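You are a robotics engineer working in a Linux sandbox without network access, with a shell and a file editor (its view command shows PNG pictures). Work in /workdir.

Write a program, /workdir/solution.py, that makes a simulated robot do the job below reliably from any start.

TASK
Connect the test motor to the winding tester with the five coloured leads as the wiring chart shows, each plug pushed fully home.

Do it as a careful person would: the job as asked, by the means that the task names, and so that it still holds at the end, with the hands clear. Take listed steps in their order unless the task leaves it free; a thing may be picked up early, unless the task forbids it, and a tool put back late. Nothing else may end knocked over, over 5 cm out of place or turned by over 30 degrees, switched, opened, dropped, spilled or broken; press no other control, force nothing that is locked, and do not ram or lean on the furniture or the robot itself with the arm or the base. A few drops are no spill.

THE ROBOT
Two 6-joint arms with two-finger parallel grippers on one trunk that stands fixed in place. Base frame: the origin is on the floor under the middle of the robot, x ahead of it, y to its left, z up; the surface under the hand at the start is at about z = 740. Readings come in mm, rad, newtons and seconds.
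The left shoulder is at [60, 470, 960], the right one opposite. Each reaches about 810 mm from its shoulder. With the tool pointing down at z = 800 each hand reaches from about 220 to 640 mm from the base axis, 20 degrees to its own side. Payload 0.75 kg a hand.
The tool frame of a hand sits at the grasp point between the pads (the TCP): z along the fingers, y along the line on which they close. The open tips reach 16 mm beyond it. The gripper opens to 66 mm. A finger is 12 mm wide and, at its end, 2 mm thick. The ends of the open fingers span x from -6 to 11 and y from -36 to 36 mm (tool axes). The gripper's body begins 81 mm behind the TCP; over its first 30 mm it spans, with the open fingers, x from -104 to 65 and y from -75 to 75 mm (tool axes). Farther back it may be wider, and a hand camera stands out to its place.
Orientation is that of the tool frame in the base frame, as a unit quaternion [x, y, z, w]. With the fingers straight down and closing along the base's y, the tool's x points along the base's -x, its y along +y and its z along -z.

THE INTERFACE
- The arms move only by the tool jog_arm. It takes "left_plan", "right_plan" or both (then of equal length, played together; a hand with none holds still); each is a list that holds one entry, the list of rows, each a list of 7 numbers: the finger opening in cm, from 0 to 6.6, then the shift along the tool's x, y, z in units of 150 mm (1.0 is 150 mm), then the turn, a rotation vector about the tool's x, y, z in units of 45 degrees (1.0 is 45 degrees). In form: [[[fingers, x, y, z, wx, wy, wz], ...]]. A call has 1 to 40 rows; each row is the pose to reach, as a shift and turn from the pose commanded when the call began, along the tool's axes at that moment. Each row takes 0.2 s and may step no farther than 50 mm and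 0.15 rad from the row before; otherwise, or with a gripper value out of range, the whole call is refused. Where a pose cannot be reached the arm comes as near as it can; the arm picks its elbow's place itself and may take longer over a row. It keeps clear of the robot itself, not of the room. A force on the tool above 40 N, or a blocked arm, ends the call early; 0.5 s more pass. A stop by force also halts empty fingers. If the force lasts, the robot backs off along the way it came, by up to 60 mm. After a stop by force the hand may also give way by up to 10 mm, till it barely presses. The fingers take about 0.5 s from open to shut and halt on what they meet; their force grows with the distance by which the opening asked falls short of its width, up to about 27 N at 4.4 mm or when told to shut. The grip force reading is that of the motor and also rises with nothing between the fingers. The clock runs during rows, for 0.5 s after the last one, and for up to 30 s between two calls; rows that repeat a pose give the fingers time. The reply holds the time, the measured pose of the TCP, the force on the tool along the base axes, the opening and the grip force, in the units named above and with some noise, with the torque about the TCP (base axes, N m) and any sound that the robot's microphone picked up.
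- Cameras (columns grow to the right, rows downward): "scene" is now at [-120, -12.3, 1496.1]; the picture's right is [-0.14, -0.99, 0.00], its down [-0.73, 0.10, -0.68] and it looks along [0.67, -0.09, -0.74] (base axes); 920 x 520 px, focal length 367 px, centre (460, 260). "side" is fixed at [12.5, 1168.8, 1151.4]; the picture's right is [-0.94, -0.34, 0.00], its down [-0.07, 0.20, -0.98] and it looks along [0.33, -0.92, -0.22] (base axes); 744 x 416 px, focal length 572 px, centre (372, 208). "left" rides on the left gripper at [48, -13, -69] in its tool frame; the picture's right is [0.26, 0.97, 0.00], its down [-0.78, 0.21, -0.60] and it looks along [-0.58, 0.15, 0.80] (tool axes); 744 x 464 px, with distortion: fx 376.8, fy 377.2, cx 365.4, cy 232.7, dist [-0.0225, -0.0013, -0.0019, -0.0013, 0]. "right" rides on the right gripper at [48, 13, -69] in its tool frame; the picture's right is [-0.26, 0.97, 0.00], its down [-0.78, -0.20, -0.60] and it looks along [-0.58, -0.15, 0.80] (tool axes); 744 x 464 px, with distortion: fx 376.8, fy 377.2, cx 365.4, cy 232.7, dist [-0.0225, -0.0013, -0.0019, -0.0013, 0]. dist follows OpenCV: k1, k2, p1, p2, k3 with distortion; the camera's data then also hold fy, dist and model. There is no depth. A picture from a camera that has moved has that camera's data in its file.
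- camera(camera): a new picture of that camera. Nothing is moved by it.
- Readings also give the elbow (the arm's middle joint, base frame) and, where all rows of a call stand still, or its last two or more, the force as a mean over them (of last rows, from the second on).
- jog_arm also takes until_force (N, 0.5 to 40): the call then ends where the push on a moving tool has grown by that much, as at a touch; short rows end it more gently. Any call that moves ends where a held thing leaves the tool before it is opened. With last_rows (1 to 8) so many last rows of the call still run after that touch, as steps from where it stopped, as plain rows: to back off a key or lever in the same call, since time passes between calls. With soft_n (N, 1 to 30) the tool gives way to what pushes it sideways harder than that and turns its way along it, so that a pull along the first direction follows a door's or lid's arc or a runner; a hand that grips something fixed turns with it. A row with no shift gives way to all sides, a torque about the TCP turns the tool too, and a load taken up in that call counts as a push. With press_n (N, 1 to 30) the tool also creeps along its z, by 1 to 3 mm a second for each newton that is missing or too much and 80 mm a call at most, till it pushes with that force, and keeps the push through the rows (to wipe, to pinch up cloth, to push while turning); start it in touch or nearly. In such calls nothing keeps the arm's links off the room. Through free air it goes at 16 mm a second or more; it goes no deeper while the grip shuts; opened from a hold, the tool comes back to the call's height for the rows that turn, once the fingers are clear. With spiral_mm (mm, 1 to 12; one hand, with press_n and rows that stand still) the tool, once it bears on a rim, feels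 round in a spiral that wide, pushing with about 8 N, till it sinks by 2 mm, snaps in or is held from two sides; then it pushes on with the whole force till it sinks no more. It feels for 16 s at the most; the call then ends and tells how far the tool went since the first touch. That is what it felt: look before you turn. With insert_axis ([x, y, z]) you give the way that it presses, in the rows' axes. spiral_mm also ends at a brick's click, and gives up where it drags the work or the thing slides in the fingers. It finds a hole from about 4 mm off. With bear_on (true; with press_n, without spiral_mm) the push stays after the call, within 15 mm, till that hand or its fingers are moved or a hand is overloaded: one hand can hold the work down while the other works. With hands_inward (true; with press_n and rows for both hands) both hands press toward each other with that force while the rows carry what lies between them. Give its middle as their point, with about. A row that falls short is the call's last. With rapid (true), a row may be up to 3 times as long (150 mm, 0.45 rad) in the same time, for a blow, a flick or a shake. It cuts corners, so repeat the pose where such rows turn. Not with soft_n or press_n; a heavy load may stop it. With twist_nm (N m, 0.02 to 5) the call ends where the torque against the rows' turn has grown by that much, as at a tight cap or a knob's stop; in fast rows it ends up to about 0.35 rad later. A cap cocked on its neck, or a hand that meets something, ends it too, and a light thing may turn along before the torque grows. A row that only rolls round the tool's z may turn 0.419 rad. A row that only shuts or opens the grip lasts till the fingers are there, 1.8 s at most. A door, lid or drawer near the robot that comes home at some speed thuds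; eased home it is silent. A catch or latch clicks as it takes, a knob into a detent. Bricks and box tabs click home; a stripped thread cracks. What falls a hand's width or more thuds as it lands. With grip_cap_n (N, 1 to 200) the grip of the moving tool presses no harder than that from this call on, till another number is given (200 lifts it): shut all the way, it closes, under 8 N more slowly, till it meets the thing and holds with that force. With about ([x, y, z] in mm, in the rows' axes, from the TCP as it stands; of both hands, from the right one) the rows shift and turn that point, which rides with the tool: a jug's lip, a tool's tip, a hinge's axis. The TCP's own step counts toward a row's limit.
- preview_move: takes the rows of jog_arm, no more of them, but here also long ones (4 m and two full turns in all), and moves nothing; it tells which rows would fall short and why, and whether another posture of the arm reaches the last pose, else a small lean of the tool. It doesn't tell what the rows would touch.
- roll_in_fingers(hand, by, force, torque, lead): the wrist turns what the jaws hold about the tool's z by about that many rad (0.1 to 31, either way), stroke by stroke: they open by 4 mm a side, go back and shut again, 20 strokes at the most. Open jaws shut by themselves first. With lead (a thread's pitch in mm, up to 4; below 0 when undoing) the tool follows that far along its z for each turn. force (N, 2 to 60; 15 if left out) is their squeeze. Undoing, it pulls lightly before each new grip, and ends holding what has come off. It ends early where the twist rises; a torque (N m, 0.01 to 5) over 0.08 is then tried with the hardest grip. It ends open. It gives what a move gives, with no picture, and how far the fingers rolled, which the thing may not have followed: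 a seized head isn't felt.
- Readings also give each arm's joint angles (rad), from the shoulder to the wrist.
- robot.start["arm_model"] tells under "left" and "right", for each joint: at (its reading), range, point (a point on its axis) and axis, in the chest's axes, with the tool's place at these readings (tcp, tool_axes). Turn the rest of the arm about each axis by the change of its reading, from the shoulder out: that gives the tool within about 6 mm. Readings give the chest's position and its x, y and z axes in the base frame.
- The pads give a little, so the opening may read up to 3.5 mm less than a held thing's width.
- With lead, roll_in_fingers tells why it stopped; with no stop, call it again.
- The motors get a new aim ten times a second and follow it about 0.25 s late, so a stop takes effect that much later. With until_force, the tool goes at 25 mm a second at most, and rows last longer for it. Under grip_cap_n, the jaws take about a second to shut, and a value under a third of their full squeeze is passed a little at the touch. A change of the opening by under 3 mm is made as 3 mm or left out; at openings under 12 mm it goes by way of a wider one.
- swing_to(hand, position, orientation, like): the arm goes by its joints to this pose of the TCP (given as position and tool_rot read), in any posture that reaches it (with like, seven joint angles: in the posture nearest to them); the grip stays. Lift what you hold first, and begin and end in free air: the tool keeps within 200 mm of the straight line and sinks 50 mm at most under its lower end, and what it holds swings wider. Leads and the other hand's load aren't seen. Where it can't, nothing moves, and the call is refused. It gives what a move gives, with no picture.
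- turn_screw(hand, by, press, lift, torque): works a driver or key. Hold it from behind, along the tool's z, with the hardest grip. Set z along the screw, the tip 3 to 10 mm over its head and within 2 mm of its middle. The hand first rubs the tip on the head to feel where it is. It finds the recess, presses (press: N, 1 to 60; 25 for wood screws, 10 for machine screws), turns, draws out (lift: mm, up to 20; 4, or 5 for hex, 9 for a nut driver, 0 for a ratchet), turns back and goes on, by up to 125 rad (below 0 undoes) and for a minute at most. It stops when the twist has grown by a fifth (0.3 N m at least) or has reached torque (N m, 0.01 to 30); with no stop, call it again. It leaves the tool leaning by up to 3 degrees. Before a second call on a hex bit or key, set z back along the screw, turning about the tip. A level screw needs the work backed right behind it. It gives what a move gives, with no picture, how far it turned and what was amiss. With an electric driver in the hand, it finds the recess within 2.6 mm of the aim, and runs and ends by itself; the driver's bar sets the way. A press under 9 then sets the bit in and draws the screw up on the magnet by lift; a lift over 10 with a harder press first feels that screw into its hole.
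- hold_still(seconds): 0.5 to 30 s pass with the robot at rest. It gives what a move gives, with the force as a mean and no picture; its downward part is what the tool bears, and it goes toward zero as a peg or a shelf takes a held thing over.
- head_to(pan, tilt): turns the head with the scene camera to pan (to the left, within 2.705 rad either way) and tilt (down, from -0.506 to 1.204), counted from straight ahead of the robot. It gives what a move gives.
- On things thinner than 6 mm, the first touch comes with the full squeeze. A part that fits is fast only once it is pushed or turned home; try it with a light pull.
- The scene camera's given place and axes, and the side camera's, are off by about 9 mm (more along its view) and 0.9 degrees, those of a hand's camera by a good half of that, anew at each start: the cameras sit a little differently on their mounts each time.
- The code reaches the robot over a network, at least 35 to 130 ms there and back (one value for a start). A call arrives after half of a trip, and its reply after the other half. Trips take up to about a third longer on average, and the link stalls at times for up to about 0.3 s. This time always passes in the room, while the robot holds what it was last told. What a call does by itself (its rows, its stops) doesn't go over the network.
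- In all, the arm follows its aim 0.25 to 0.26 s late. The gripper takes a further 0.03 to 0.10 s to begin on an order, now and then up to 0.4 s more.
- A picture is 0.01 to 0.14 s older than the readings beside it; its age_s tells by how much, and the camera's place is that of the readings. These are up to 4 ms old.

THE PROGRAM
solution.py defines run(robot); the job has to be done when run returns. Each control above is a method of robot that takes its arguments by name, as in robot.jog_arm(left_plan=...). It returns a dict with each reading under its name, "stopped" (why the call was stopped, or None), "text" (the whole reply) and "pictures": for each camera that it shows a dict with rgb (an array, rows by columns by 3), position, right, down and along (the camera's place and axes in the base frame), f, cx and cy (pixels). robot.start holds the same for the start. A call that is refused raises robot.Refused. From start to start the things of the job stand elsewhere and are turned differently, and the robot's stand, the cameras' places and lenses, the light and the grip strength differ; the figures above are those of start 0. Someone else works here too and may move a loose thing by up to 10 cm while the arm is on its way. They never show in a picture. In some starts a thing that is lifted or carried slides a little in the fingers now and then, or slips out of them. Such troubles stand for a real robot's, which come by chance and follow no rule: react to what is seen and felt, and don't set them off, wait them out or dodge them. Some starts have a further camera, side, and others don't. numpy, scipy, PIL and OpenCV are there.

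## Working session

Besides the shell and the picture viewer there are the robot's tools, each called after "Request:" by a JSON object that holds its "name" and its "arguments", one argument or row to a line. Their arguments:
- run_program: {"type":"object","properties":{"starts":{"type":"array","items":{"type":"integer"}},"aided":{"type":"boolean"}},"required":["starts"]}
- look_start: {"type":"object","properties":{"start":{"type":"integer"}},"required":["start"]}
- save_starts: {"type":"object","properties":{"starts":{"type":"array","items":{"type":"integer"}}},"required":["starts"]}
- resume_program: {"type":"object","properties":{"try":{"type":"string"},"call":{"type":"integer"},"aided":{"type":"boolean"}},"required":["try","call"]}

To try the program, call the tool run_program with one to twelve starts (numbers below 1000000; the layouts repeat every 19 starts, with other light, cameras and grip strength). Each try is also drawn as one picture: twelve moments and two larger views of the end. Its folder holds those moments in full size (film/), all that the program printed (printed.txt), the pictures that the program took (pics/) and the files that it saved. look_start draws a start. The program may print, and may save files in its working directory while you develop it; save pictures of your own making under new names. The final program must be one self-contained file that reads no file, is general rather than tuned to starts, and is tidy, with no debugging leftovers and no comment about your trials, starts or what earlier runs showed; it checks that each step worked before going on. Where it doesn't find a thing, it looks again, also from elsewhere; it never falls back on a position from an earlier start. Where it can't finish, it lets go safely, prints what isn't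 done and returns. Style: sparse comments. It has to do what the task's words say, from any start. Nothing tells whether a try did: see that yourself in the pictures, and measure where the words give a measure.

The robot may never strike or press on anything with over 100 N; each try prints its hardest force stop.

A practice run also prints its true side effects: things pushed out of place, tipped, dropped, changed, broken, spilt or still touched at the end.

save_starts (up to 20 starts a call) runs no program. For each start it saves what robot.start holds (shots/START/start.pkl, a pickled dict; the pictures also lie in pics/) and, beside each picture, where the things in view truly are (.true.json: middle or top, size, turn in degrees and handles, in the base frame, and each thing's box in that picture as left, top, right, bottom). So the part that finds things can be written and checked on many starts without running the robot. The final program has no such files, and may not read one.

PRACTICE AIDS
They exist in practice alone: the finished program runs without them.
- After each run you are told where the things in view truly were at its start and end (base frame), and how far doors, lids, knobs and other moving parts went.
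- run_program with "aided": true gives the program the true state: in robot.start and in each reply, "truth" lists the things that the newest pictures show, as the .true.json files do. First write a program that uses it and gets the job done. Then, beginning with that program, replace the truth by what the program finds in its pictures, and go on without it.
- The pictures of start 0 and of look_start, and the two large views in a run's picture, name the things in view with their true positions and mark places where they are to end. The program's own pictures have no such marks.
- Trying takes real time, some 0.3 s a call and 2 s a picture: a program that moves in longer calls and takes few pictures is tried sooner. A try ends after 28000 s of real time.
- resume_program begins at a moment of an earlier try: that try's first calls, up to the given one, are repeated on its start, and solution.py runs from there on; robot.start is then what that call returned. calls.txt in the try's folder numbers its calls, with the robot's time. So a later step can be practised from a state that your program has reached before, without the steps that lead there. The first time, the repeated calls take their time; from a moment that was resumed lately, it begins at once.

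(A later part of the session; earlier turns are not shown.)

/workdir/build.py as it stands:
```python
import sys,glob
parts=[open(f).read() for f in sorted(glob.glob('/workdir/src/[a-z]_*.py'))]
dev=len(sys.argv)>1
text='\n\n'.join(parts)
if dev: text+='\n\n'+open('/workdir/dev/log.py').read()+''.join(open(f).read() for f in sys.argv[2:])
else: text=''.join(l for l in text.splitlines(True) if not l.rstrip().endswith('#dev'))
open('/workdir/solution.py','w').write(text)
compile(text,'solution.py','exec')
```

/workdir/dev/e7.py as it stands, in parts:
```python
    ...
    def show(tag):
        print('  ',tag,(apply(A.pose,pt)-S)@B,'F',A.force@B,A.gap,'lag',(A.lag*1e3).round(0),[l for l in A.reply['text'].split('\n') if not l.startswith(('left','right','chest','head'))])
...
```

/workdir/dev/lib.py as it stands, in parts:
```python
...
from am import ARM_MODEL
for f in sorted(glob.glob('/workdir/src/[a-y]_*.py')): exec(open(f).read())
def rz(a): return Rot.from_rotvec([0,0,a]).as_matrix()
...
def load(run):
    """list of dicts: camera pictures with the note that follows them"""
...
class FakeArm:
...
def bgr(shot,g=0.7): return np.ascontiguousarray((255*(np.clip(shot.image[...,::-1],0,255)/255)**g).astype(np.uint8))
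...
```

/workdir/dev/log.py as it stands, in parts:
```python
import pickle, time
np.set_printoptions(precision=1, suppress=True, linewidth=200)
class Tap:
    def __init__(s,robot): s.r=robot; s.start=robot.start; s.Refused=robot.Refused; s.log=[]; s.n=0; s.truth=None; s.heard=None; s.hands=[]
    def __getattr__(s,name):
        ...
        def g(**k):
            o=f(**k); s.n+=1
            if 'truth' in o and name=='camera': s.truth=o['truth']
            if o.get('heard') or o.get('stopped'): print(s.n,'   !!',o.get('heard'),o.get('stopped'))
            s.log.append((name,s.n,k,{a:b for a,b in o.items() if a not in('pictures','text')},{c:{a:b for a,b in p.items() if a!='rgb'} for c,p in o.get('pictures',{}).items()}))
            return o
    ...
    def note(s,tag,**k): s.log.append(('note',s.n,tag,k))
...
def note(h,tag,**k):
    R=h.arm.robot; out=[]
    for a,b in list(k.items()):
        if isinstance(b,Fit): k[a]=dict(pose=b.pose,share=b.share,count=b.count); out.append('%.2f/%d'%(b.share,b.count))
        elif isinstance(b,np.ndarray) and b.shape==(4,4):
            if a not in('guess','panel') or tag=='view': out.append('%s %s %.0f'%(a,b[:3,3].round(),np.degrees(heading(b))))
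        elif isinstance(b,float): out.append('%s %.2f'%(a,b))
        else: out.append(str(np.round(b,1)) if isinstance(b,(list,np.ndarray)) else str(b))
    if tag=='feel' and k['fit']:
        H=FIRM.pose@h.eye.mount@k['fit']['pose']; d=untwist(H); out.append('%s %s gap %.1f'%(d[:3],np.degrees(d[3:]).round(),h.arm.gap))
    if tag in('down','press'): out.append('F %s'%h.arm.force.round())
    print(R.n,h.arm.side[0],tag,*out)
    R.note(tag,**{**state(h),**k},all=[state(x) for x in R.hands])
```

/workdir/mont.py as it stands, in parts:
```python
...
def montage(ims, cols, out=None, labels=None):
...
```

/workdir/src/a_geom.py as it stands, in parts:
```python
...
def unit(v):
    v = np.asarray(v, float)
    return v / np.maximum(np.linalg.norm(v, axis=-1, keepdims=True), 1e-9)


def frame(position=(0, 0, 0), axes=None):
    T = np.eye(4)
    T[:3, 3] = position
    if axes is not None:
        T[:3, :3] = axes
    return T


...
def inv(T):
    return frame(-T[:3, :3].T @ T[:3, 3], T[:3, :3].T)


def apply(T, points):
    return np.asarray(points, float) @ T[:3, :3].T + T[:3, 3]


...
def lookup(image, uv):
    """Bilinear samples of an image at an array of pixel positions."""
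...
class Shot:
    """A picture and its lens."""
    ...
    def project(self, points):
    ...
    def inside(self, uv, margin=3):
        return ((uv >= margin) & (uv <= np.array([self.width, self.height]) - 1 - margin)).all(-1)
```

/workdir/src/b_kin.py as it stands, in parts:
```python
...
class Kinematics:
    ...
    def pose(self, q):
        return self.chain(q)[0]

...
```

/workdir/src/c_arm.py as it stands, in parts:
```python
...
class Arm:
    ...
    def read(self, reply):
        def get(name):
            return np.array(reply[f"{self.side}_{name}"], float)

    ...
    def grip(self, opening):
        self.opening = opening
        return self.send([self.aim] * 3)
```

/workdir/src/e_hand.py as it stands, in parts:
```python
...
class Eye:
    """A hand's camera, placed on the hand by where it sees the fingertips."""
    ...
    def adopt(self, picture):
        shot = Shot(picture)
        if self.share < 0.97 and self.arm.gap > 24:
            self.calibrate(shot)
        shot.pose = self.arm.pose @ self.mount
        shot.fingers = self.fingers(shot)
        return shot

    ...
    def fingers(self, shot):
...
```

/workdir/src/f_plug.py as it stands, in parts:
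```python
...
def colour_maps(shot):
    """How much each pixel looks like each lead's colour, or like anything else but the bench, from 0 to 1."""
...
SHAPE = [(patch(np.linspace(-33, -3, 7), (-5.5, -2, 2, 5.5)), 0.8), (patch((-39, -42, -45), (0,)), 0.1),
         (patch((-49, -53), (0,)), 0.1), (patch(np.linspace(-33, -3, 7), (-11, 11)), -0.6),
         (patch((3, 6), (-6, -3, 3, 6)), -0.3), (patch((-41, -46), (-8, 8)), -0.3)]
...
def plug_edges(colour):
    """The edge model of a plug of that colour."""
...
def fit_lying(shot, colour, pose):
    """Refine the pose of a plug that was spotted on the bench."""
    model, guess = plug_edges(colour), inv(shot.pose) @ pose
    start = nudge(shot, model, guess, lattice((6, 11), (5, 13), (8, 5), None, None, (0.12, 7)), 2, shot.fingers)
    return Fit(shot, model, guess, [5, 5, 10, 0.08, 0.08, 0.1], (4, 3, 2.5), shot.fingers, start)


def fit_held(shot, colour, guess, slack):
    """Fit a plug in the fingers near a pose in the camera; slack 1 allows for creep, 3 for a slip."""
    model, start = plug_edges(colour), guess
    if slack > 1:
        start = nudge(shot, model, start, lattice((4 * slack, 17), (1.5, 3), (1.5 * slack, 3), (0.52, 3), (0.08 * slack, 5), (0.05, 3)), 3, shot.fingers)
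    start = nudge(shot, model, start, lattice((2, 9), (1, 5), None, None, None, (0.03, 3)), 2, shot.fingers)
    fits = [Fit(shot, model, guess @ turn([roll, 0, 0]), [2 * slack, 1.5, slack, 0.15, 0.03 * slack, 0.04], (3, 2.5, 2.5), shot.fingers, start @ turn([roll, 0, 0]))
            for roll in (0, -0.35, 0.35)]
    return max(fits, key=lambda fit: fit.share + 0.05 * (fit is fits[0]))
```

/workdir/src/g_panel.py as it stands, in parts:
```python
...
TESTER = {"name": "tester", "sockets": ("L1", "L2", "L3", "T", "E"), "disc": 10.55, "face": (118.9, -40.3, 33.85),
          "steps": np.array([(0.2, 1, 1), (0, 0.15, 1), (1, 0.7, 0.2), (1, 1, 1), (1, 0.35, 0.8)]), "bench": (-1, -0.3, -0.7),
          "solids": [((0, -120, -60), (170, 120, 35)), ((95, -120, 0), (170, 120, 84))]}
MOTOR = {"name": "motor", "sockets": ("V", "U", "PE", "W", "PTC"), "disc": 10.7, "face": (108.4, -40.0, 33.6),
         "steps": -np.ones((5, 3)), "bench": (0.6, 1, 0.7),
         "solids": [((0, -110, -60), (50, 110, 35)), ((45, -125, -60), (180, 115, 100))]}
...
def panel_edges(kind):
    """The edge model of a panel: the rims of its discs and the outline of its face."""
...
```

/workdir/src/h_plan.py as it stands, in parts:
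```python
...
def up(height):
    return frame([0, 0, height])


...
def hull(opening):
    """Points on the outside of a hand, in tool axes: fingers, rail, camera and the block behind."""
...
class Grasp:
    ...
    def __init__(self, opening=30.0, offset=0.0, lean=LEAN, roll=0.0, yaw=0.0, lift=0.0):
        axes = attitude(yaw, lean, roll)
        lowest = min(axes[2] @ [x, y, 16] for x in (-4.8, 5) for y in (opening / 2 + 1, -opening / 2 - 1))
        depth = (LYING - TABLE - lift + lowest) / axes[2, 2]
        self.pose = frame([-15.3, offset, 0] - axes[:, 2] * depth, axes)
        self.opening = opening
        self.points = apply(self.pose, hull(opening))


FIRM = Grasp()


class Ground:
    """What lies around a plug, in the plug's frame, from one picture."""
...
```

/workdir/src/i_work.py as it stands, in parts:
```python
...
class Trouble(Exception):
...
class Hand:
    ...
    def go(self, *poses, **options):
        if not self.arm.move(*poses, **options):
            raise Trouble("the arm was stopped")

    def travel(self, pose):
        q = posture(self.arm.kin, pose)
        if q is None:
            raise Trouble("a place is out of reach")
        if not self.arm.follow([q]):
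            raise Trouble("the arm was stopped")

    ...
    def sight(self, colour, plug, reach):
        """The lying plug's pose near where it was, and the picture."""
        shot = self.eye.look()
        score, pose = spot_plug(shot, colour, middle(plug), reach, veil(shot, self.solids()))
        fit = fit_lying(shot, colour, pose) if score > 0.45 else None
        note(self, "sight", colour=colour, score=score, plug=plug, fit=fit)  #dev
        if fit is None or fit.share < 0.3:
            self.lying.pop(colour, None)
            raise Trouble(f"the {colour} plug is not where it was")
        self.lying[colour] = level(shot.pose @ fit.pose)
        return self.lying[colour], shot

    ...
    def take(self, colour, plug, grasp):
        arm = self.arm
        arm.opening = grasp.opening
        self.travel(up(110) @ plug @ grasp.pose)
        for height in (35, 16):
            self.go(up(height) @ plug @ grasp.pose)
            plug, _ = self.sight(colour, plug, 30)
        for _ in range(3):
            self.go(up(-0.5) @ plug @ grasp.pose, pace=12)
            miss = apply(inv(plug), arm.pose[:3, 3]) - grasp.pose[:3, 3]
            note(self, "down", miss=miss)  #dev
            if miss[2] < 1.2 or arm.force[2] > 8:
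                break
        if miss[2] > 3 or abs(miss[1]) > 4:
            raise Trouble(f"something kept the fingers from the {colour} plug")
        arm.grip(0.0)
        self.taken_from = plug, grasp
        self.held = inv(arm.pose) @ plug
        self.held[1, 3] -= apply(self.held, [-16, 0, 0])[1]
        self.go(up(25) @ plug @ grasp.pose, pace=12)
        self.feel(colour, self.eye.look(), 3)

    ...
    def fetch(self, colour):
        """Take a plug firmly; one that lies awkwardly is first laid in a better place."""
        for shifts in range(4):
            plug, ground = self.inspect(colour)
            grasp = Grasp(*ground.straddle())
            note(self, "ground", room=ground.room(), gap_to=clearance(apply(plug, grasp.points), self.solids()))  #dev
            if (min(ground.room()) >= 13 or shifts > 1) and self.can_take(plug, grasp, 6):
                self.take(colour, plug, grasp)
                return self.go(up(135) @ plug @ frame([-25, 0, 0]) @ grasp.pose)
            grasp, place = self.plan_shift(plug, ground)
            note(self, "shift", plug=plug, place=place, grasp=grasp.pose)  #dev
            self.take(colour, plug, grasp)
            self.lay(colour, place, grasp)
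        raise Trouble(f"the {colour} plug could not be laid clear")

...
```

Request:
{"name": "run_program", "arguments": {
  "starts": [0],
  "aided": true
}}

```text
start 0: the program crashed; ended at 29 s after 22 calls; force stops 0; side effects: none; picture: runs/013_start0/film.png
truly, at the start (base frame, mm): red test lead middle [371.0, -21.0, 743.0]; red plug middle [370.0, 300.0, 747.0], turned 0.0 degrees; red plug middle [373.0, -341.0, 747.0], turned 0.0 degrees; yellow test lead middle [284.0, -42.0, 743.0]; yellow plug middle [303.0, 278.0, 747.0], turned -4.0 degrees; yellow plug middle [264.0, -362.0, 747.0], turned -4.0 degrees; blue test lead middle [429.0, -3.0, 743.0]; blue plug middle [443.0, 317.0, 747.0], turned -2.0 degrees; blue plug middle [416.0, -323.0, 747.0], turned -2.0 degrees; black test lead middle [489.0, -63.0, 743.0]; black plug middle [477.0, 257.0, 747.0], turned 2.0 degrees; black plug middle [500.0, -384.0, 747.0], turned 2.0 degrees; green test lead middle [329.0, 46.0, 743.0]; green plug middle [329.0, 367.0, 747.0], turned 0.0 degrees; green plug middle [328.0, -274.0, 747.0], turned 0.0 degrees; test motor middle [636.0, -187.0, 810.0], turned -95.0 degrees
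truly, at the end (base frame, mm): red test lead middle [371.0, -21.0, 743.0]; red plug middle [370.0, 300.0, 747.0], turned 0.0 degrees; red plug middle [373.0, -341.0, 747.0], turned 0.0 degrees; yellow test lead middle [284.0, -42.0, 743.0]; yellow plug middle [303.0, 278.0, 747.0], turned -4.0 degrees; yellow plug middle [264.0, -362.0, 747.0], turned -4.0 degrees; blue test lead middle [429.0, -3.0, 743.0]; blue plug middle [443.0, 317.0, 747.0], turned -2.0 degrees; blue plug middle [416.0, -323.0, 747.0], turned -2.0 degrees; black test lead middle [489.0, -63.0, 743.0]; black plug middle [477.0, 257.0, 747.0], turned 2.0 degrees; black plug middle [500.0, -384.0, 747.0], turned 2.0 degrees; green test lead middle [329.0, 46.0, 743.0]; green plug middle [329.0, 367.0, 747.0], turned 0.0 degrees; green plug middle [328.0, -274.0, 747.0], turned 0.0 degrees; winding tester middle [626.0, 151.0, 802.0], turned -84.0 degrees
5 l survey red score 1.00 plug [384. 317. 747.] 90
5 l survey yellow score 0.99 plug [320. 296. 747.] 84
5 l survey blue score 1.00 plug [456. 335. 747.] 90
5 l survey black score 0.91 plug [489. 275. 747.] 96
5 l survey green score 1.00 plug [342. 383. 747.] 90
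7 l survey red score 1.00 plug [384. 313. 747.] 90
7 l survey yellow score 0.99 plug [320. 290. 747.] 84
7 l survey blue score 0.99 plug [456. 332. 747.] 90
7 l survey black score 0.93 plug [490. 271. 747.] 96
7 l survey green score 1.00 plug [344. 379. 747.] 90
9 l view 0.90/278 roll 0.00 panel [553. 144. 781.] 6
12 r survey red score 0.99 plug [ 363. -360.  747.] -90
12 r survey yellow score 0.80 plug [ 256. -382.  747.] -90
12 r survey blue score 1.00 plug [ 405. -342.  747.] -90
12 r survey black score 0.81 plug [ 491. -397.  747.] -84
12 r survey green score 0.99 plug [ 316. -296.  747.] -90
14 r survey red score 0.99 plug [ 369. -360.  747.] -90
14 r survey yellow score 0.98 plug [ 258. -386.  747.] -96
14 r survey blue score 1.00 plug [ 411. -341.  747.] -90
14 r survey black score 0.85 plug [ 497. -398.  747.] -84
14 r survey green score 1.00 plug [ 321. -294.  747.] -90
16 r view 0.71/210 roll -0.00 panel [ 556. -184.  781.] -6
19 l sight black score 0.86 plug [490. 271. 747.] 96 0.74/107
19 l ground [22. 22.] gap_to 0.00
19 l shift plug [483. 267. 748.] 92 place [495. 263. 748.] 50 grasp [-17.   3.  12.] 2
22 l sight black score 0.41 plug [483. 267. 748.] 92 None
Traceback (most recent call last):
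  File "solution.py", line 1031, in run
    hand.fetch(colour)
    ~~~~~~~~~~^^^^^^^^
  File "solution.py", line 860, in fetch
    self.take(colour, plug, grasp)
    ~~~~~~~~~^^^^^^^^^^^^^^^^^^^^^
  File "solution.py", line 811, in take
    plug, _ = self.sight(colour, plug, 30)
              ~~~~~~~~~~^^^^^^^^^^^^^^^^^^
  File "solution.py", line 764, in sight
    raise Trouble(f"the {colour} plug is not where it was")
<run_path>.Trouble: the black plug is not where it was
```

```bash
cd /workdir && python - <<'E'
s=open('dev/log.py').read()
s=s.replace("import pickle, time","import pickle, time\ndef say(*a):\n    with open('notes.txt','a') as f: print(*a,file=f)").replace("print(s.n,'   !!'","say(s.n,'   !!'").replace("print(R.n,","say(R.n,")
open('dev/log.py','w').write(s)
s=open('dev/lib.py').read()
s=s.replace("for f in sorted(glob.glob('/workdir/src/[a-y]_*.py'))","def note(*a,**k): pass\nfor f in sorted(glob.glob('/workdir/src/[a-z]_*.py'))")
s+='''
def shot_at(run,n,_c={}):
    """hand shot of call n with the notes made on it"""
    if run not in _c: _c[run]=pickle.load(open(f'/workdir/runs/{run}/log.pkl','rb'))
    st,L=_c[run]
    cams=[e for e in L if e[0]=='camera']; k=[e[1] for e in cams].index(n); cam=cams[k][2]['camera']
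    files=[f for f in sorted(glob.glob(f'/workdir/runs/{run}/pics/*.png'),key=lambda f:int(f.split('/')[-1].split('_')[0])) if not f.split('/')[-1].startswith('000_')]
    d=dict(cams[k][4][cam],rgb=cv2.imread(files[k])[...,::-1]); N={e[2]:e[3] for e in L if e[0]=='note' and e[1]==n}; N['truth']=cams[k][3].get('truth')
    if cam=='scene' or len(N)<2: return Shot(d),N
    s=[v for t,v in N.items() if t!='truth'][0]; e=Eye(FakeArm(cam)); e.arm.pose,e.arm.gap,e.mount,e.share=s['pose'],s['gap'],s['mount'],1
    return e.adopt(d),N
def overlay(sh,N,kind=None):
    im=bgr(sh,.8)
    for tag,v in N.items():
        if tag!='truth' and v.get('fit'):
            m=plug_edges(v['colour']) if tag in('sight','feel','check') else panel_edges(TESTER if v['side']=='left' else MOTOR)
            P=m(inv(v['fit']['pose'])[:3,3])[0]
            for p in sh.project(apply(v['fit']['pose'],P)): cv2.circle(im,tuple(np.round(p*16).astype(int)),10,(0,255,255),-1,cv2.LINE_AA,4)
    return im
'''
open('dev/lib.py','w').write(s)
E
cat > dev/show.py <<'E'
"""python dev/show.py RUN cols scale n n n ..."""
from lib import *
run,cols,scale=sys.argv[1],int(sys.argv[2]),float(sys.argv[3]); ims=[]
for n in sys.argv[4:]:
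    r=run
    if ':' in n: r,n=n.split(':')
    sh,N=shot_at(r,int(n)); ims.append(cv2.resize(overlay(sh,N),None,fx=scale,fy=scale,interpolation=cv2.INTER_AREA if scale<1 else cv2.INTER_CUBIC))
montage(ims,cols,'/workdir/view/a.png',sys.argv[4:])
E
python dev/show.py 013_start0 2 1 19 22
```

```text
(no output)
```

View /workdir/view/a.png

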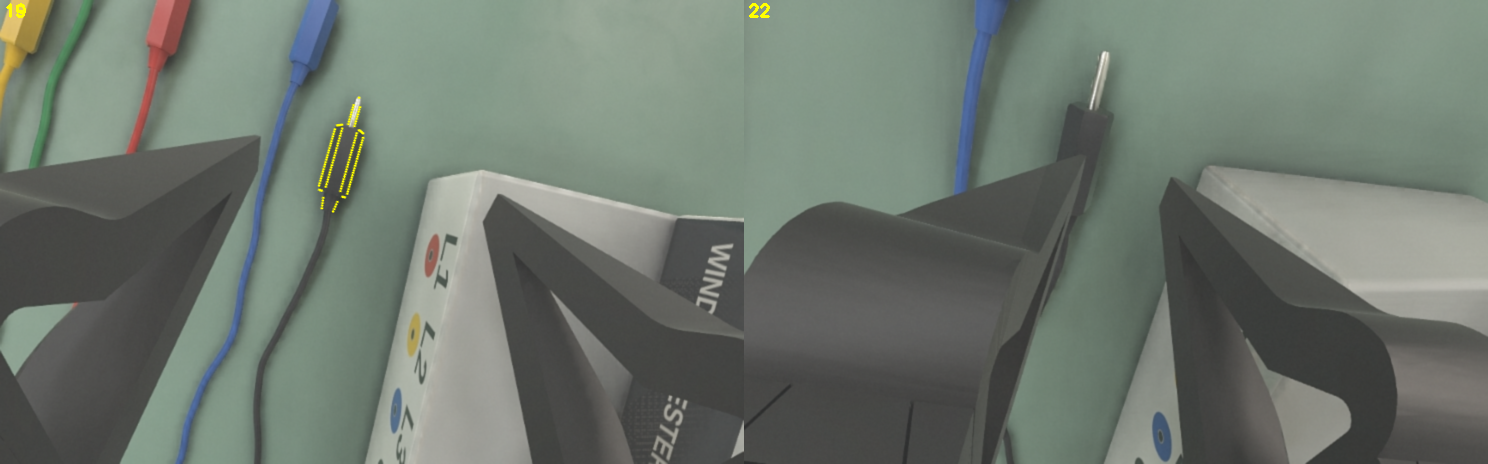

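```bash
cd /workdir && python - <<'E'
s=open('src/h_plan.py').read()
s=s.replace('''        self.points = apply(self.pose, hull(opening))
''','''        self.points = apply(self.pose, hull(opening))
        self.way = unit(axes @ (axes[2] * [1, 0, 1]))

    def at(self, plug, height=0.0):
        """The tool's pose that far above a plug, which stays between the fingers."""
        return plug @ frame(height * self.way) @ self.pose
''')
open('src/h_plan.py','w').write(s)
s=open('src/f_plug.py').read()
s=s.replace('''def fit_held(''','''def tinted(shot, colour, pose):
    """How far the body of a plug at this pose in the camera shows its colour."""
    uv = shot.project(apply(pose, SHAPE[0][0] * [1, 0.8, 1]))
    seen = shot.inside(uv) & (lookup(shot.fingers, uv) == 0)
    return float(lookup(colour_maps(shot)[colour], uv)[seen].sum() / max(seen.sum(), 8))


def fit_held(''')
open('src/f_plug.py','w').write(s)
s=open('src/i_work.py').read()
a=s.index("        fit = fit_lying(shot, colour, pose) if score"); b=s.index("            self.lying.pop(colour, None)")
s=s[:a]+'''        fits = [fit_lying(shot, colour, start) for start in [pose] * (score > 0.35) + [plug] * (reach < 50)]
        fit = max((f for f in fits if tinted(shot, colour, f.pose) > 0.45), key=lambda f: f.count, default=None)
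        note(self, "sight", colour=colour, score=score, plug=plug, fit=fit)  #dev
        if fit is None or fit.share < 0.3:
'''+s[b:]
import re
s=re.sub(r"up\((-?[\w.]+)\) @ (plug|place) @ grasp\.pose",r"grasp.at(\2, \1)",s)
s=s.replace("up(135) @ plug @ frame([-25, 0, 0]) @ grasp.pose","grasp.at(plug @ frame([-25, 0, 0]), 135)")
open('src/i_work.py','w').write(s)
E
grep -n "grasp.at\|up(" src/i_work.py | head -30; python build.py dev
```

```text
96:                and all(posture(self.arm.kin, grasp.at(plug, z)) is not None for z in (0, 110)))
116:        self.travel(grasp.at(plug, 110))
118:            self.go(grasp.at(plug, height))
121:            self.go(grasp.at(plug, -0.5), pace=12)
132:        self.go(grasp.at(plug, 25), pace=12)
151:        self.go(grasp.at(place, 25))
152:        self.go(grasp.at(place, 1), pace=12)
155:        self.go(grasp.at(place, 30), grasp.at(place, 110), pace=25)
165:                return self.go(grasp.at(plug @ frame([-25, 0, 0]), 135))
```

Request:
{"name": "run_program", "arguments": {
  "starts": [0],
  "aided": true
}}

```text
start 0: the program crashed; ended at 32 s after 25 calls; force stops 0; side effects: none; picture: runs/014_start0/film.png
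truly, at the start (base frame, mm): red test lead middle [371.0, -21.0, 743.0]; red plug middle [370.0, 300.0, 747.0], turned 0.0 degrees; red plug middle [373.0, -341.0, 747.0], turned 0.0 degrees; yellow test lead middle [284.0, -42.0, 743.0]; yellow plug middle [303.0, 278.0, 747.0], turned -4.0 degrees; yellow plug middle [264.0, -362.0, 747.0], turned -4.0 degrees; blue test lead middle [429.0, -3.0, 743.0]; blue plug middle [443.0, 317.0, 747.0], turned -2.0 degrees; blue plug middle [416.0, -323.0, 747.0], turned -2.0 degrees; black test lead middle [489.0, -63.0, 743.0]; black plug middle [477.0, 257.0, 747.0], turned 2.0 degrees; black plug middle [500.0, -384.0, 747.0], turned 2.0 degrees; green test lead middle [329.0, 46.0, 743.0]; green plug middle [329.0, 367.0, 747.0], turned 0.0 degrees; green plug middle [328.0, -274.0, 747.0], turned 0.0 degrees; test motor middle [636.0, -187.0, 810.0], turned -95.0 degrees
truly, at the end (base frame, mm): red test lead middle [371.0, -21.0, 743.0]; red plug middle [370.0, 300.0, 747.0], turned 0.0 degrees; red plug middle [373.0, -341.0, 747.0], turned 0.0 degrees; yellow test lead middle [284.0, -42.0, 743.0]; yellow plug middle [303.0, 278.0, 747.0], turned -4.0 degrees; yellow plug middle [264.0, -362.0, 747.0], turned -4.0 degrees; blue test lead middle [429.0, -3.0, 743.0]; blue plug middle [443.0, 317.0, 747.0], turned -2.0 degrees; blue plug middle [416.0, -323.0, 747.0], turned -2.0 degrees; black test lead middle [489.0, -63.0, 743.0]; black plug middle [477.0, 257.0, 747.0], turned 2.0 degrees; black plug middle [500.0, -384.0, 747.0], turned 2.0 degrees; green test lead middle [329.0, 46.0, 743.0]; green plug middle [329.0, 367.0, 747.0], turned 0.0 degrees; green plug middle [328.0, -274.0, 747.0], turned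 0.0 degrees; winding tester middle [626.0, 151.0, 802.0], turned -84.0 degrees
Traceback (most recent call last):
  File "solution.py", line 1044, in run
    hand.fetch(colour)
    ~~~~~~~~~~^^^^^^^^
  File "solution.py", line 873, in fetch
    self.take(colour, plug, grasp)
    ~~~~~~~~~^^^^^^^^^^^^^^^^^^^^^
  File "solution.py", line 832, in take
    raise Trouble(f"something kept the fingers from the {colour} plug")
<run_path>.Trouble: something kept the fingers from the black plug
```

```bash
cd /workdir && tail -7 runs/014_start0/notes.txt; python dev/show.py 014_start0 2 1 22 24; ls runs/014_start0/film; cd dev; python - <<'E'
from lib import *
st,L=pickle.load(open('../runs/014_start0/log.pkl','rb'))
for e in L[-9:]:
    if e[0]=='note': n=e[3]; print(e[1],e[2],np.degrees(n['q']).round(1),((n['aim']-n['q'])*1e3).round(),(n['sag']*1e3).round(),n['pose'][:3,3],n['ppose'][:3,3])
    if e[0]=='jog_arm': print(e[3]['left_wrist_force'],e[3]['left_wrist_torque'])
E
```

```text
16 r view 0.71/211 roll -0.00 panel [ 556. -184.  781.] -6
19 l sight black score 0.85 plug [490. 271. 747.] 96 0.72/104
19 l ground [22. 22.] gap_to 0.00
19 l shift plug [482. 267. 748.] 92 place [492. 265. 748.] 60 grasp [-17.   3.  12.] 2
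22 l sight black score 0.87 plug [482. 267. 748.] 92 0.71/75
24 l sight black score 0.68 plug [480. 262. 742.] 91 0.65/68
25 l down [-1.6 -1.2  4.6] F [-8.  5. 12.]
00_0s.png
01_4s.png
02_4s.png
03_10s.png
04_10s.png
05_17s.png
06_17s.png
07_24s.png
08_24s.png
09_29s.png
10_29s.png
11_32s.png
[2.9, -2.7, -1.3] [0.03, -0.02, -0.07]
[-2.7, 1.1, 1.6] [0.0, 0.06, 0.01]
22 sight [ 34.4  32.6  97.9 -21.   44.9 -38.3] [ -6.  -0. -25.  -2.   4.   3.] [  0. -14. -23.  -0.   2.   1.] [469.44 250.87 793.4 ] [541.4  135.24 783.87]
[-2.8, 2.4, 0.7] [0.0, 0.0, 0.02]
24 sight [ 34.5  36.6  95.7 -21.7  42.7 -37.6] [ 10.  -6. -18.  -7.   1.   9.] [  2. -17. -15.  -1.   1.   2.] [477.67 243.75 771.3 ] [541.4  135.24 783.87]
[-8.4, 5.0, 12.3] [0.01, 0.24, 0.0]
25 down [ 34.7  38.3  95.5 -22.8  41.5 -36.6] [  5.   6. -22.  -1.  -5.   6.] [  2.  -9. -14.  -0.  -1.   2.] [478.08 243.64 759.37] [541.4  135.24 783.87]
```

View /workdir/view/a.png

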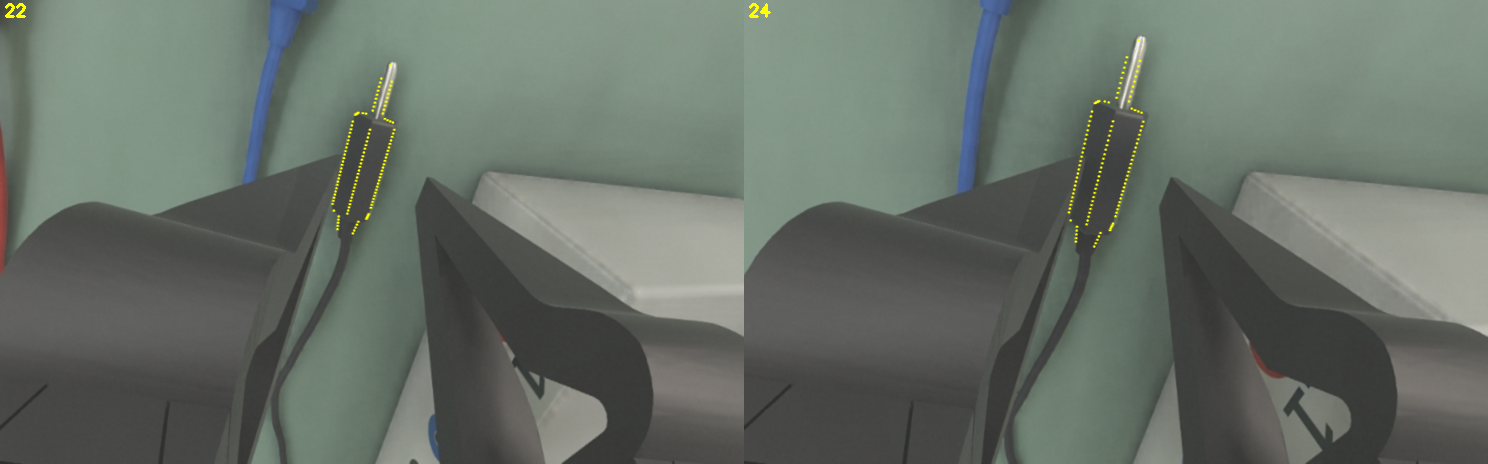

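View /workdir/runs/014_start0/film.png

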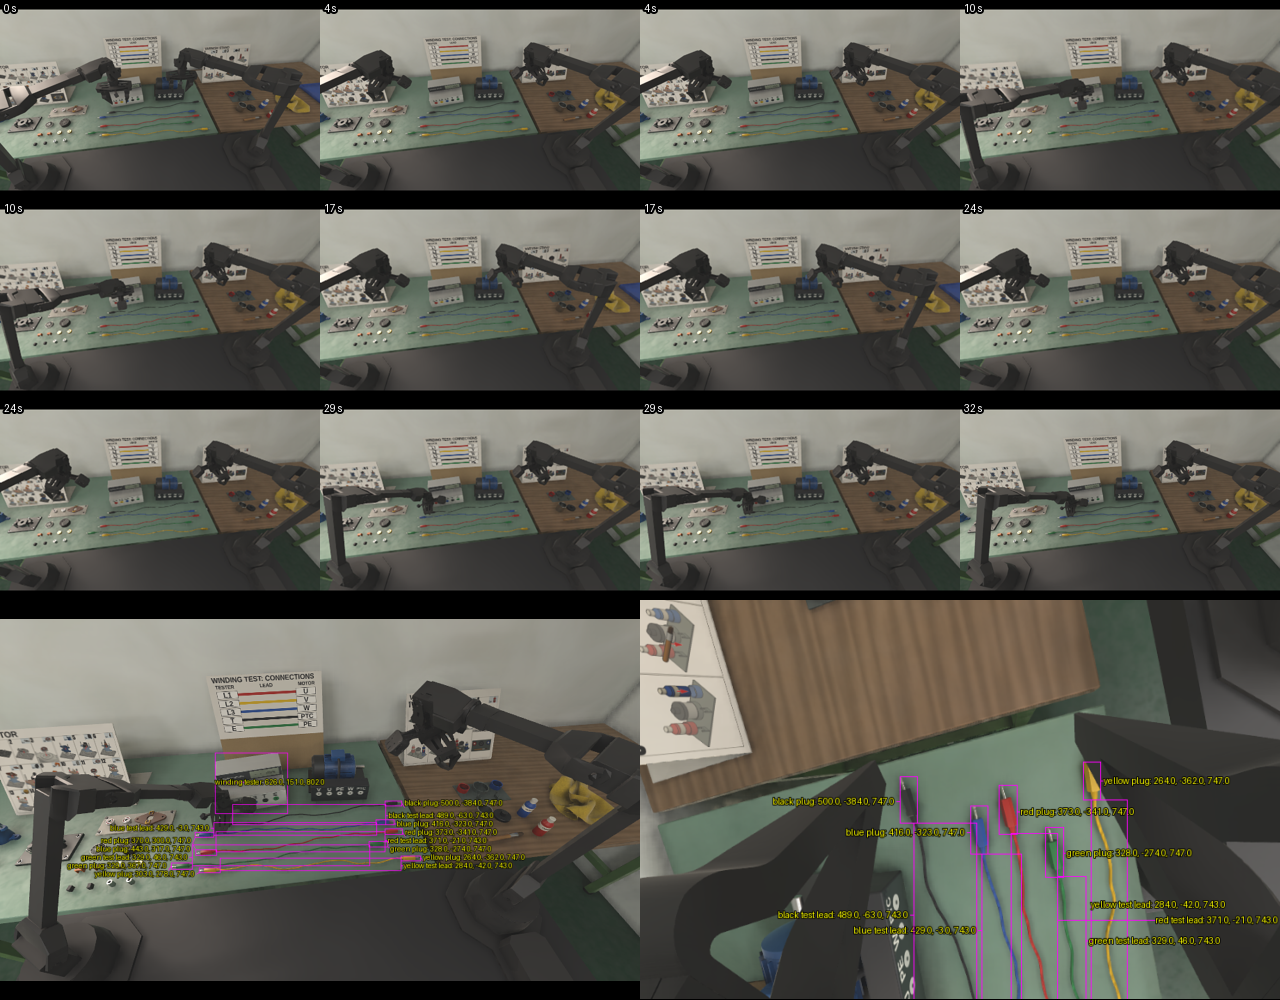

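```bash
cd /workdir && python - <<'E'
s=open('src/i_work.py').read()
a=s.index("        arm.opening = grasp.opening\n"); b=s.index("        arm.grip(0.0)")
s=s[:a]+'''        arm.opening = 50.0
        self.travel(grasp.at(plug, 110))
        for height, opening in ((36, 50.0), (18, 36.0)):
            arm.opening = opening
            self.go(grasp.at(plug, height))
            plug, _ = self.sight(colour, plug, 30)
        arm.grip(grasp.opening)
        for height in (2.0, -0.3, -0.8):
            self.go(grasp.at(plug, height), pace=10)
            miss = apply(inv(plug), arm.pose[:3, 3]) - grasp.pose[:3, 3]
            note(self, "down", miss=miss)  #dev
            if miss[2] < 0.8 or arm.force[2] > 7:
                break
        if miss[2] > 5 or abs(miss[1]) > 4:
            raise Trouble(f"something kept the fingers from the {colour} plug")
'''+s[b:]
open('src/i_work.py','w').write(s)
E
python build.py dev
```

```text
(no output)
```

Request:
{"name": "run_program", "arguments": {
  "starts": [0],
  "aided": true
}}

```text
start 0: the program crashed; ended at 446 s after 541 calls; force stops 0; side effects: wt green lead a is still touched; picture: runs/015_start0/film.png
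truly, at the start (base frame, mm): red test lead middle [371.0, -21.0, 743.0]; red plug middle [370.0, 300.0, 747.0], turned 0.0 degrees; red plug middle [373.0, -341.0, 747.0], turned 0.0 degrees; yellow test lead middle [284.0, -42.0, 743.0]; yellow plug middle [303.0, 278.0, 747.0], turned -4.0 degrees; yellow plug middle [264.0, -362.0, 747.0], turned -4.0 degrees; blue test lead middle [429.0, -3.0, 743.0]; blue plug middle [443.0, 317.0, 747.0], turned -2.0 degrees; blue plug middle [416.0, -323.0, 747.0], turned -2.0 degrees; black test lead middle [489.0, -63.0, 743.0]; black plug middle [477.0, 257.0, 747.0], turned 2.0 degrees; black plug middle [500.0, -384.0, 747.0], turned 2.0 degrees; green test lead middle [329.0, 46.0, 743.0]; green plug middle [329.0, 367.0, 747.0], turned 0.0 degrees; green plug middle [328.0, -274.0, 747.0], turned 0.0 degrees; test motor middle [636.0, -187.0, 810.0], turned -95.0 degrees
truly, at the end (base frame, mm): red test lead middle [379.0, 32.0, 756.0]; red plug middle [519.0, 220.0, 782.0], turned -84.0 degrees; red plug middle [536.0, -138.0, 782.0], turned 85.0 degrees; yellow test lead middle [283.0, -42.0, 743.0]; yellow plug middle [303.0, 278.0, 747.0], turned -4.0 degrees; yellow plug middle [264.0, -362.0, 747.0], turned -4.0 degrees; blue test lead middle [382.0, -33.0, 757.0]; blue plug middle [527.0, 140.0, 782.0], turned -84.0 degrees; blue plug middle [529.0, -218.0, 782.0], turned -95.0 degrees; black test lead middle [383.0, -69.0, 755.0]; black plug middle [532.0, 100.0, 782.0], turned -84.0 degrees; black plug middle [525.0, -258.0, 782.0], turned 85.0 degrees; green test lead middle [323.0, -8.0, 752.0]; green plug middle [534.0, 62.0, 784.0], turned -84.0 degrees; green plug middle [324.0, -262.0, 747.0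], turned 11.0 degrees; winding tester middle [626.0, 151.0, 802.0], turned -84.0 degrees
Traceback (most recent call last):
  File "solution.py", line 1047, in run
    Insertion(hand, colour, name).run()
    ~~~~~~~~~~~~~~~~~~~~~~~~~~~~~~~~~^^
  File "solution.py", line 1013, in run
    self.check_grip()
    ~~~~~~~~~~~~~~~^^
  File "solution.py", line 948, in check_grip
    raise Trouble(f"the {self.colour} plug has slid in the fingers")
<run_path>.Trouble: the green plug has slid in the fingers
```

```bash
cd /workdir; tail -n +23 runs/015_start0/notes.txt | head -90
```

```text
19 l sight black score 0.87 plug [489. 275. 747.] 96 0.70/101
19 l ground [22. 22.] gap_to 0.00
19 l shift plug [483. 267. 747.] 92 place [495. 263. 747.] 50 grasp [-17.   3.  12.] 2
22 l sight black score 0.93 plug [483. 267. 747.] 92 0.75/91
24 l sight black score 0.84 plug [481. 261. 740.] 91 0.72/87
26 l down [-3.  -0.5  4.5] F [-1. -0. 11.]
29 l feel black 0.89/80 [ 2.6 -0.3  5.9] [ 14. -26.   3.] gap 14.1
35 l sight black score 0.81 plug [495. 263. 747.] 50 0.66/97
35 l ground [22. 22.] gap_to 8.59
38 l sight black score 0.74 plug [498. 268. 748.] 56 0.74/109
40 l sight black score 0.62 plug [497. 269. 748.] 56 0.76/112
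42 l down [ 0.  -0.6  1.1] F [-3.  2.  1.]
43 l down [-0.1 -0.4 -0.1] F [ 3. -2. -1.]
46 l feel black 0.75/78 [-0.1 -0.2 -0.6] [-2. -2. -1.] gap 14.6
49 l view 0.92/244 roll 0.00 panel [541. 136. 784.] 6
49 l feel black 0.86/89 [-0.1 -0.2 -1.2] [-2. -0. -1.] gap 14.6
51 l feel black 0.79/82 [-0.1 -0.2 -1.2] [-2. -0. -1.] gap 14.6
51 l aim 0.97/183 [-17.8  -0.7  44.8] T
53 l feel black 0.81/84 [-0.1 -0.2 -1.3] [-2. -0. -1.] gap 14.6
53 l aim 0.96/115 [-10.4  -0.4   0.5] T
55 l feel black 0.80/83 [-0.1 -0.2 -1.3] [-2. -0. -0.] gap 14.6
55 l aim 0.93/132 [-6.4 -1.4 -0.3] T
57 l feel black 0.78/81 [-0.1 -0.2 -1.2] [-2. -0. -0.] gap 14.6
57 l aim 0.93/145 [-2.2 -1.3  0.9] T
59 l feel black 0.82/85 [-0.1 -0.2 -1.3] [-2. -0. -0.] gap 14.6
59 l aim 0.95/129 [-7.3  2.1 -2.9] T
61 l feel black 0.83/86 [-0.1 -0.2 -1.3] [-2.  0. -1.] gap 14.6
61 l aim 0.92/143 [-3.4 -0.   0.9] T
63 l feel black 0.78/80 [-0.  -0.2 -1.2] [-2. -0. -0.] gap 14.6
63 l aim 0.92/143 [-2.2 -0.6  0.1] T
64 l press force 0.00 lag 14.31 F [-2.  2.  1.]
65 l feel black 0.75/77 [-0.1 -0.2 -1.2] [-2. -0. -0.] gap 14.6
65 l aim 0.93/148 [-1.3  0.1 -0.4] T
66 l press force 0.00 lag 14.78 F [-2.  3.  1.]
67 l feel black 0.75/77 [-0.1 -0.1 -1.2] [-2. -0. -0.] gap 14.6
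67 l aim 0.92/151 [-0.5  0.5 -0.4] T
68 l press force 0.00 lag 13.91 F [-3.  4.  2.]
69 l feel black 0.81/83 [-0.1 -0.2 -1.1] [-2. -0. -0.] gap 14.6
69 l aim 0.91/155 [ 0.7 -0.2  0.1] T
70 l press force 0.00 lag 14.62 F [-2.  4.  1.]
71 l feel black 0.76/78 [-0.1 -0.2 -1.1] [-2. -1. -0.] gap 14.6
71 l aim 0.91/163 [ 1.9  0.3 -0.3] T
72 l press force 0.00 lag 14.02 F [-3.  4.  1.]
73 l feel black 0.73/75 [-0.1 -0.1 -1. ] [-2. -1. -0.] gap 14.6
73 l aim 0.90/168 [ 3.2  0.1 -0.3] T
74 l press force 0.00 lag 14.73 F [-6.  4.  0.]
75 l feel black 0.75/77 [-0.1 -0.1 -1.1] [-2. -0. -0.] gap 14.6
75 l aim 0.94/178 [ 4.1 -0.1 -0.6] T
76 l press force 2.00 lag 18.91 F [-6.  2.  0.]
77 l feel black 0.80/83 [-0.1 -0.1 -1.1] [-2. -1. -0.] gap 14.6
77 l aim 0.95/183 [ 5.3 -0.1 -0.5] T
78 l press force 2.00 lag 19.65 F [-7.  5.  2.]
79 l feel black 0.78/80 [-0.1 -0.1 -1.1] [-2. -1. -0.] gap 14.6
79 l aim 0.93/180 [ 5.4 -0.1 -0.4] T
80 l press force 4.00 lag 25.04 F [-8.  3.  1.]
81 l feel black 0.80/82 [-0.1 -0.1 -1. ] [-2. -1. -0.] gap 14.6
81 l aim 0.92/180 [ 5.7 -0.1 -0.4] T
82 l press force 6.00 lag 31.26 F [-9.  2.  1.]
83 l feel black 0.69/74 [ 1.7 -0.1 -0.7] [-2. -0. -0.] gap 14.6
83 l aim 0.92/179 [ 8.1 -0.  -0.2] T
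84 l press force 6.00 lag 29.17 F [-5. -0. -3.]
85 l feel black 0.79/81 [ 0.  -0.1 -0.7] [-2. -1. -0.] gap 14.6
85 l aim 0.92/183 [9.1 0.1 0.2] T
86 l press force 8.00 lag 36.10 F [-8.  1. -1.]
87 l feel black 0.79/82 [-0.1 -0.1 -0.9] [-2. -1. -0.] gap 14.6
87 l aim 0.92/194 [11.3  0.  -0.3] T
88 l press force 8.00 lag 37.21 F [-12.   1.   1.]
89 l feel black 0.83/85 [-0.1 -0.1 -1.2] [-1. -0. -0.] gap 14.6
89 l aim 0.93/199 [12.5  0.  -0.6] T
90 l press force 8.00 lag 38.20 F [-13.   2.   1.]
91 l feel black 0.83/85 [-0.1 -0.1 -1.3] [-2.  0. -0.] gap 14.6
91 l aim 0.93/198 [12.6 -0.  -0.9] T
92 l press force 10.00 lag 45.00 F [-12.  -1.  -1.]
93 l feel black 0.85/88 [-0.1 -0.1 -1.4] [-2.  0. -0.] gap 14.6
93 l aim 0.93/195 [13.3 -0.1 -1. ] T
94 l press force 12.00 lag 51.90 F [-18.   1.   2.]
95 l feel black 0.84/87 [-0.1 -0.1 -1.4] [-1.  1. -0.] gap 14.6
95 l aim 0.93/197 [13.7 -0.1 -1.1] T
96 l press force 14.00 lag 59.24 F [-18.  -1.   3.]
97 l feel black 0.83/86 [-0.1 -0.1 -1.5] [-2.  1. -0.] gap 14.6
97 l aim 0.94/199 [13.7 -0.1 -1.1] T
98    !! snap None
98 l press force 16.00 lag 62.59 F [-14.  -2.  -2.]
99 l feel black 0.70/76 [ 0.7 -0.1 -0.9] [-3.  1. -1.] gap 14.6
99 l aim 0.90/184 [18.7  0.   0.3] T
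100 l press force 16.00 lag 65.54 F [-21.   1.   2.]
101 l feel black 0.73/79 [ 0.7 -0.1 -0.8] [-3.  2. -1.] gap 14.6
101 l aim 0.91/184 [18.7  0.   0.3] T
106 l view 0.92/235 roll 0.00 panel [541. 135. 784.] 6
109 r sight black score 0.87 plug [ 497. -398.  747.] -84 0.70/101
```

```bash
cd /workdir
cat > dev/brief.py <<'E'
import sys,re,glob
for pat in sys.argv[1:]:
  for run in sorted(glob.glob(f'/workdir/runs/{pat}*'),key=lambda s:int(s.split('start')[-1])):
    print('==',run.split('/')[-1]); line=''; F=None
    for l in open(run+'/notes.txt'):
        w=l.split(); tag=w[2] if w[1] in 'lr' else '!!'
        if tag in('survey','view','sight'):
            if tag=='sight' and 'None' in l: line+=' MISS@'+w[0]
            if tag=='view' and ('None' in l or float(w[3].split('/')[0])<0.55): line+=' VIEW'+w[3]+'@'+w[0]
            if tag=='sight': col=w[3]
            continue
        if tag=='ground':
            if line and not line.endswith('shifted'): print(line); line=''
            if not line: line=f'{w[0]} {w[1]} {col}'
            line+=' room'+re.sub(r'\s+',' ',l[l.index('['):l.index(']')+1]); F=None; n=0; first=True
        elif tag=='shift': line+=' shift'; shifting=True
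        elif tag=='down': d=re.sub(r'\s+',' ',l[l.index('['):]).strip()
        elif tag=='feel':
            if first:
                v=[float(x) for x in re.findall(r'-?\d+\.?\d*',l[l.index('['):])]; first=False
                line+=' shifted' if line.endswith('shift') else ' held z%.1f p%.0f g%.1f'%(v[2],v[4],v[6])
        elif tag=='aim': tip=re.sub(r'\s+',' ',l[l.index('['):l.index(']')+1]); n+=1
        elif tag=='press':
            f=float(w[4])
            if F is None or (f<F and f==0): line+=f' |{n} {tip}'; n=0
            F=f; lag=float(w[6])
        elif tag=='!!': line+=' SNAP F%.0f lag%.0f n%d'%(F,lag,n) if 'snap None' in l and F is not None else ' <%s@%s>'%(' '.join(w[2:]),w[0])
        else: line+=' <'+l.strip()+'>'
    print(line); print(open(run+'/printed.txt').read()[-300:].strip())
E
python dev/brief.py 015; tail -52 runs/015_start0/notes.txt | grep -v "aim.*XX"
```

```text
== 015_start0
19 l black room[22. 22.] shift shifted room[22. 22.] held z-0.6 p-2 g14.6 |7 [-2.2 -0.6 0.1] SNAP F14 lag59 n17
111 r black room[22. 22.] shift shifted room[22. 22.] shift shifted room[22. 22.] held z-1.0 p-1 g14.6 |6 [-2.8 0.2 -0.8] SNAP F12 lag28 n14
211 l blue room[22. 22.] held z0.2 p-1 g14.6 |8 [-2.6 0.7 -0.6] SNAP F14 lag49 n14
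281 r blue room[22. 17.5] held z-0.0 p-1 g14.6 |8 [-1.2 0.4 -0.7] SNAP F12 lag34 n13
349 l red room[22. 22.] held z-0.2 p-0 g14.6 |5 [-1.8 -0. -0.1] SNAP F18 lag47 n15
417 r red room[22. 22.] held z-0.8 p-0 g14.7 |5 [-2.4 0.1 -0. ] SNAP F12 lag42 n13
479 l green room[22. 22.] held z-0.4 p-1 g14.6 |4 [-3.6 -0.5 0.1] <snap stopped in row 2 (left hand): the arm was blocked; the commanded pose is now the measured one@538>
)
    ~~~~~~~~~~~~~~~~~~~~~~~~~~~~~~~~~^^
  File "solution.py", line 1013, in run
    self.check_grip()
    ~~~~~~~~~~~~~~~^^
  File "solution.py", line 948, in check_grip
    raise Trouble(f"the {self.colour} plug has slid in the fingers")
<run_path>.Trouble: the green plug has slid in the fingers
506 l press force 1.50 lag 17.00 F [-4.  4.  1.]
507 l feel green 0.73/77 [ 2.1 -0.2 -1.5] [0. 0. 0.] gap 14.6
507 l aim 0.97/69 [ 0.4  1.1 -1.5] E
508 l press force 3.00 lag 20.53 F [-4.  3.  0.]
509 l feel green 0.68/72 [ 2.1 -0.3 -1.6] [-0.  0.  0.] gap 14.6
509 l aim 0.91/68 [ 1.9 -0.1 -1.3] E
510 l press force 3.00 lag 20.52 F [-4.  2.  1.]
511 l feel green 0.70/74 [ 2.1 -0.2 -1.6] [0. 0. 0.] gap 14.6
511 l aim 0.89/68 [ 3.7 -0.2 -1.4] E
512 l press force 3.00 lag 21.44 F [-7.  4.  1.]
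513 l feel green 0.68/72 [ 2.  -0.2 -1.7] [0. 1. 0.] gap 14.6
513 l aim 0.89/73 [ 4.8 -0.3 -1.7] E
514 l press force 3.00 lag 22.20 F [-8.  3.  2.]
515 l feel green 0.65/70 [ 2.9 -0.1 -0.9] [0. 1. 0.] gap 14.6
515 l aim 0.91/70 [ 6.4 -0.1 -0.8] E
516 l press force 3.00 lag 22.07 F [-7.  2.  1.]
517 l feel green 0.65/68 [ 2.7  0.  -0.6] [1. 1. 0.] gap 14.6
517 l aim 0.90/72 [ 6.4 -0.  -0.6] E
518 l press force 5.00 lag 26.94 F [-6.  1.  1.]
519 l feel green 0.74/78 [ 2.2  0.1 -0.9] [1. 1. 0.] gap 14.6
519 l aim 0.86/73 [ 8.9  0.1 -0.8] E
520 l press force 5.00 lag 27.81 F [-9.  2.  1.]
521 l feel green 0.70/74 [ 2.2  0.1 -0.9] [1. 1. 0.] gap 14.6
521 l aim 0.91/81 [10.9  0.1 -0.9] E
522 l press force 5.00 lag 29.26 F [-9.  2.  1.]
523 l feel green 0.73/77 [ 2.2  0.1 -1. ] [1. 1. 0.] gap 14.6
523 l aim 0.89/77 [11.4  0.  -1. ] E
524 l press force 7.00 lag 37.10 F [-11.   2.   2.]
525 l feel green 0.71/75 [ 2.2 -0.  -1.1] [1. 1. 0.] gap 14.6
525 l aim 0.89/76 [11.7 -0.1 -1.2] E
526 l press force 9.00 lag 44.82 F [-14.   2.   3.]
527 l feel green 0.68/72 [ 2.2  0.  -1. ] [1. 1. 0.] gap 14.6
527 l aim 0.86/75 [12.2 -0.1 -1.1] E
528 l press force 11.00 lag 52.89 F [-15.  -1.   3.]
529 l feel green 0.69/73 [ 2.2  0.1 -0.9] [1. 1. 0.] gap 14.6
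529 l aim 0.89/79 [12.5 -0.  -0.9] E
530 l press force 13.00 lag 61.00 F [-16.   0.   2.]
531 l feel green 0.70/74 [ 2.2  0.  -0.9] [1. 1. 0.] gap 14.6
531 l aim 0.90/80 [12.7 -0.1 -0.9] E
532 l press force 15.00 lag 68.79 F [-17.  -0.   1.]
533 l feel green 0.75/80 [ 2.2 -0.  -0.8] [1. 1. 0.] gap 14.6
533 l aim 0.89/77 [13.2 -0.1 -0.7] E
534 l press force 17.00 lag 77.41 F [-20.  -1.   2.]
535 l feel green 0.71/75 [ 2.2 -0.  -1. ] [ 1.  1. -0.] gap 14.6
535 l aim 0.85/74 [13.4 -0.1 -1. ] E
536 l press force 19.00 lag 85.31 F [-20.  -3.   1.]
537 l feel green 0.69/72 [ 2.2 -0.  -0.9] [1. 1. 0.] gap 14.6
537 l aim 0.89/76 [13.9 -0.1 -0.8] E
538    !! snap stopped in row 2 (left hand): the arm was blocked; the commanded pose is now the measured one
538 l press force 21.00 lag 0.00 F [ 0. -1.  0.]
541 l feel green 0.55/47 [ 9.7 -1.3 -1.5] [21. -4. -2.] gap 13.0
541 l aim 0.93/55 [16.5  0.6 11.3] E
```

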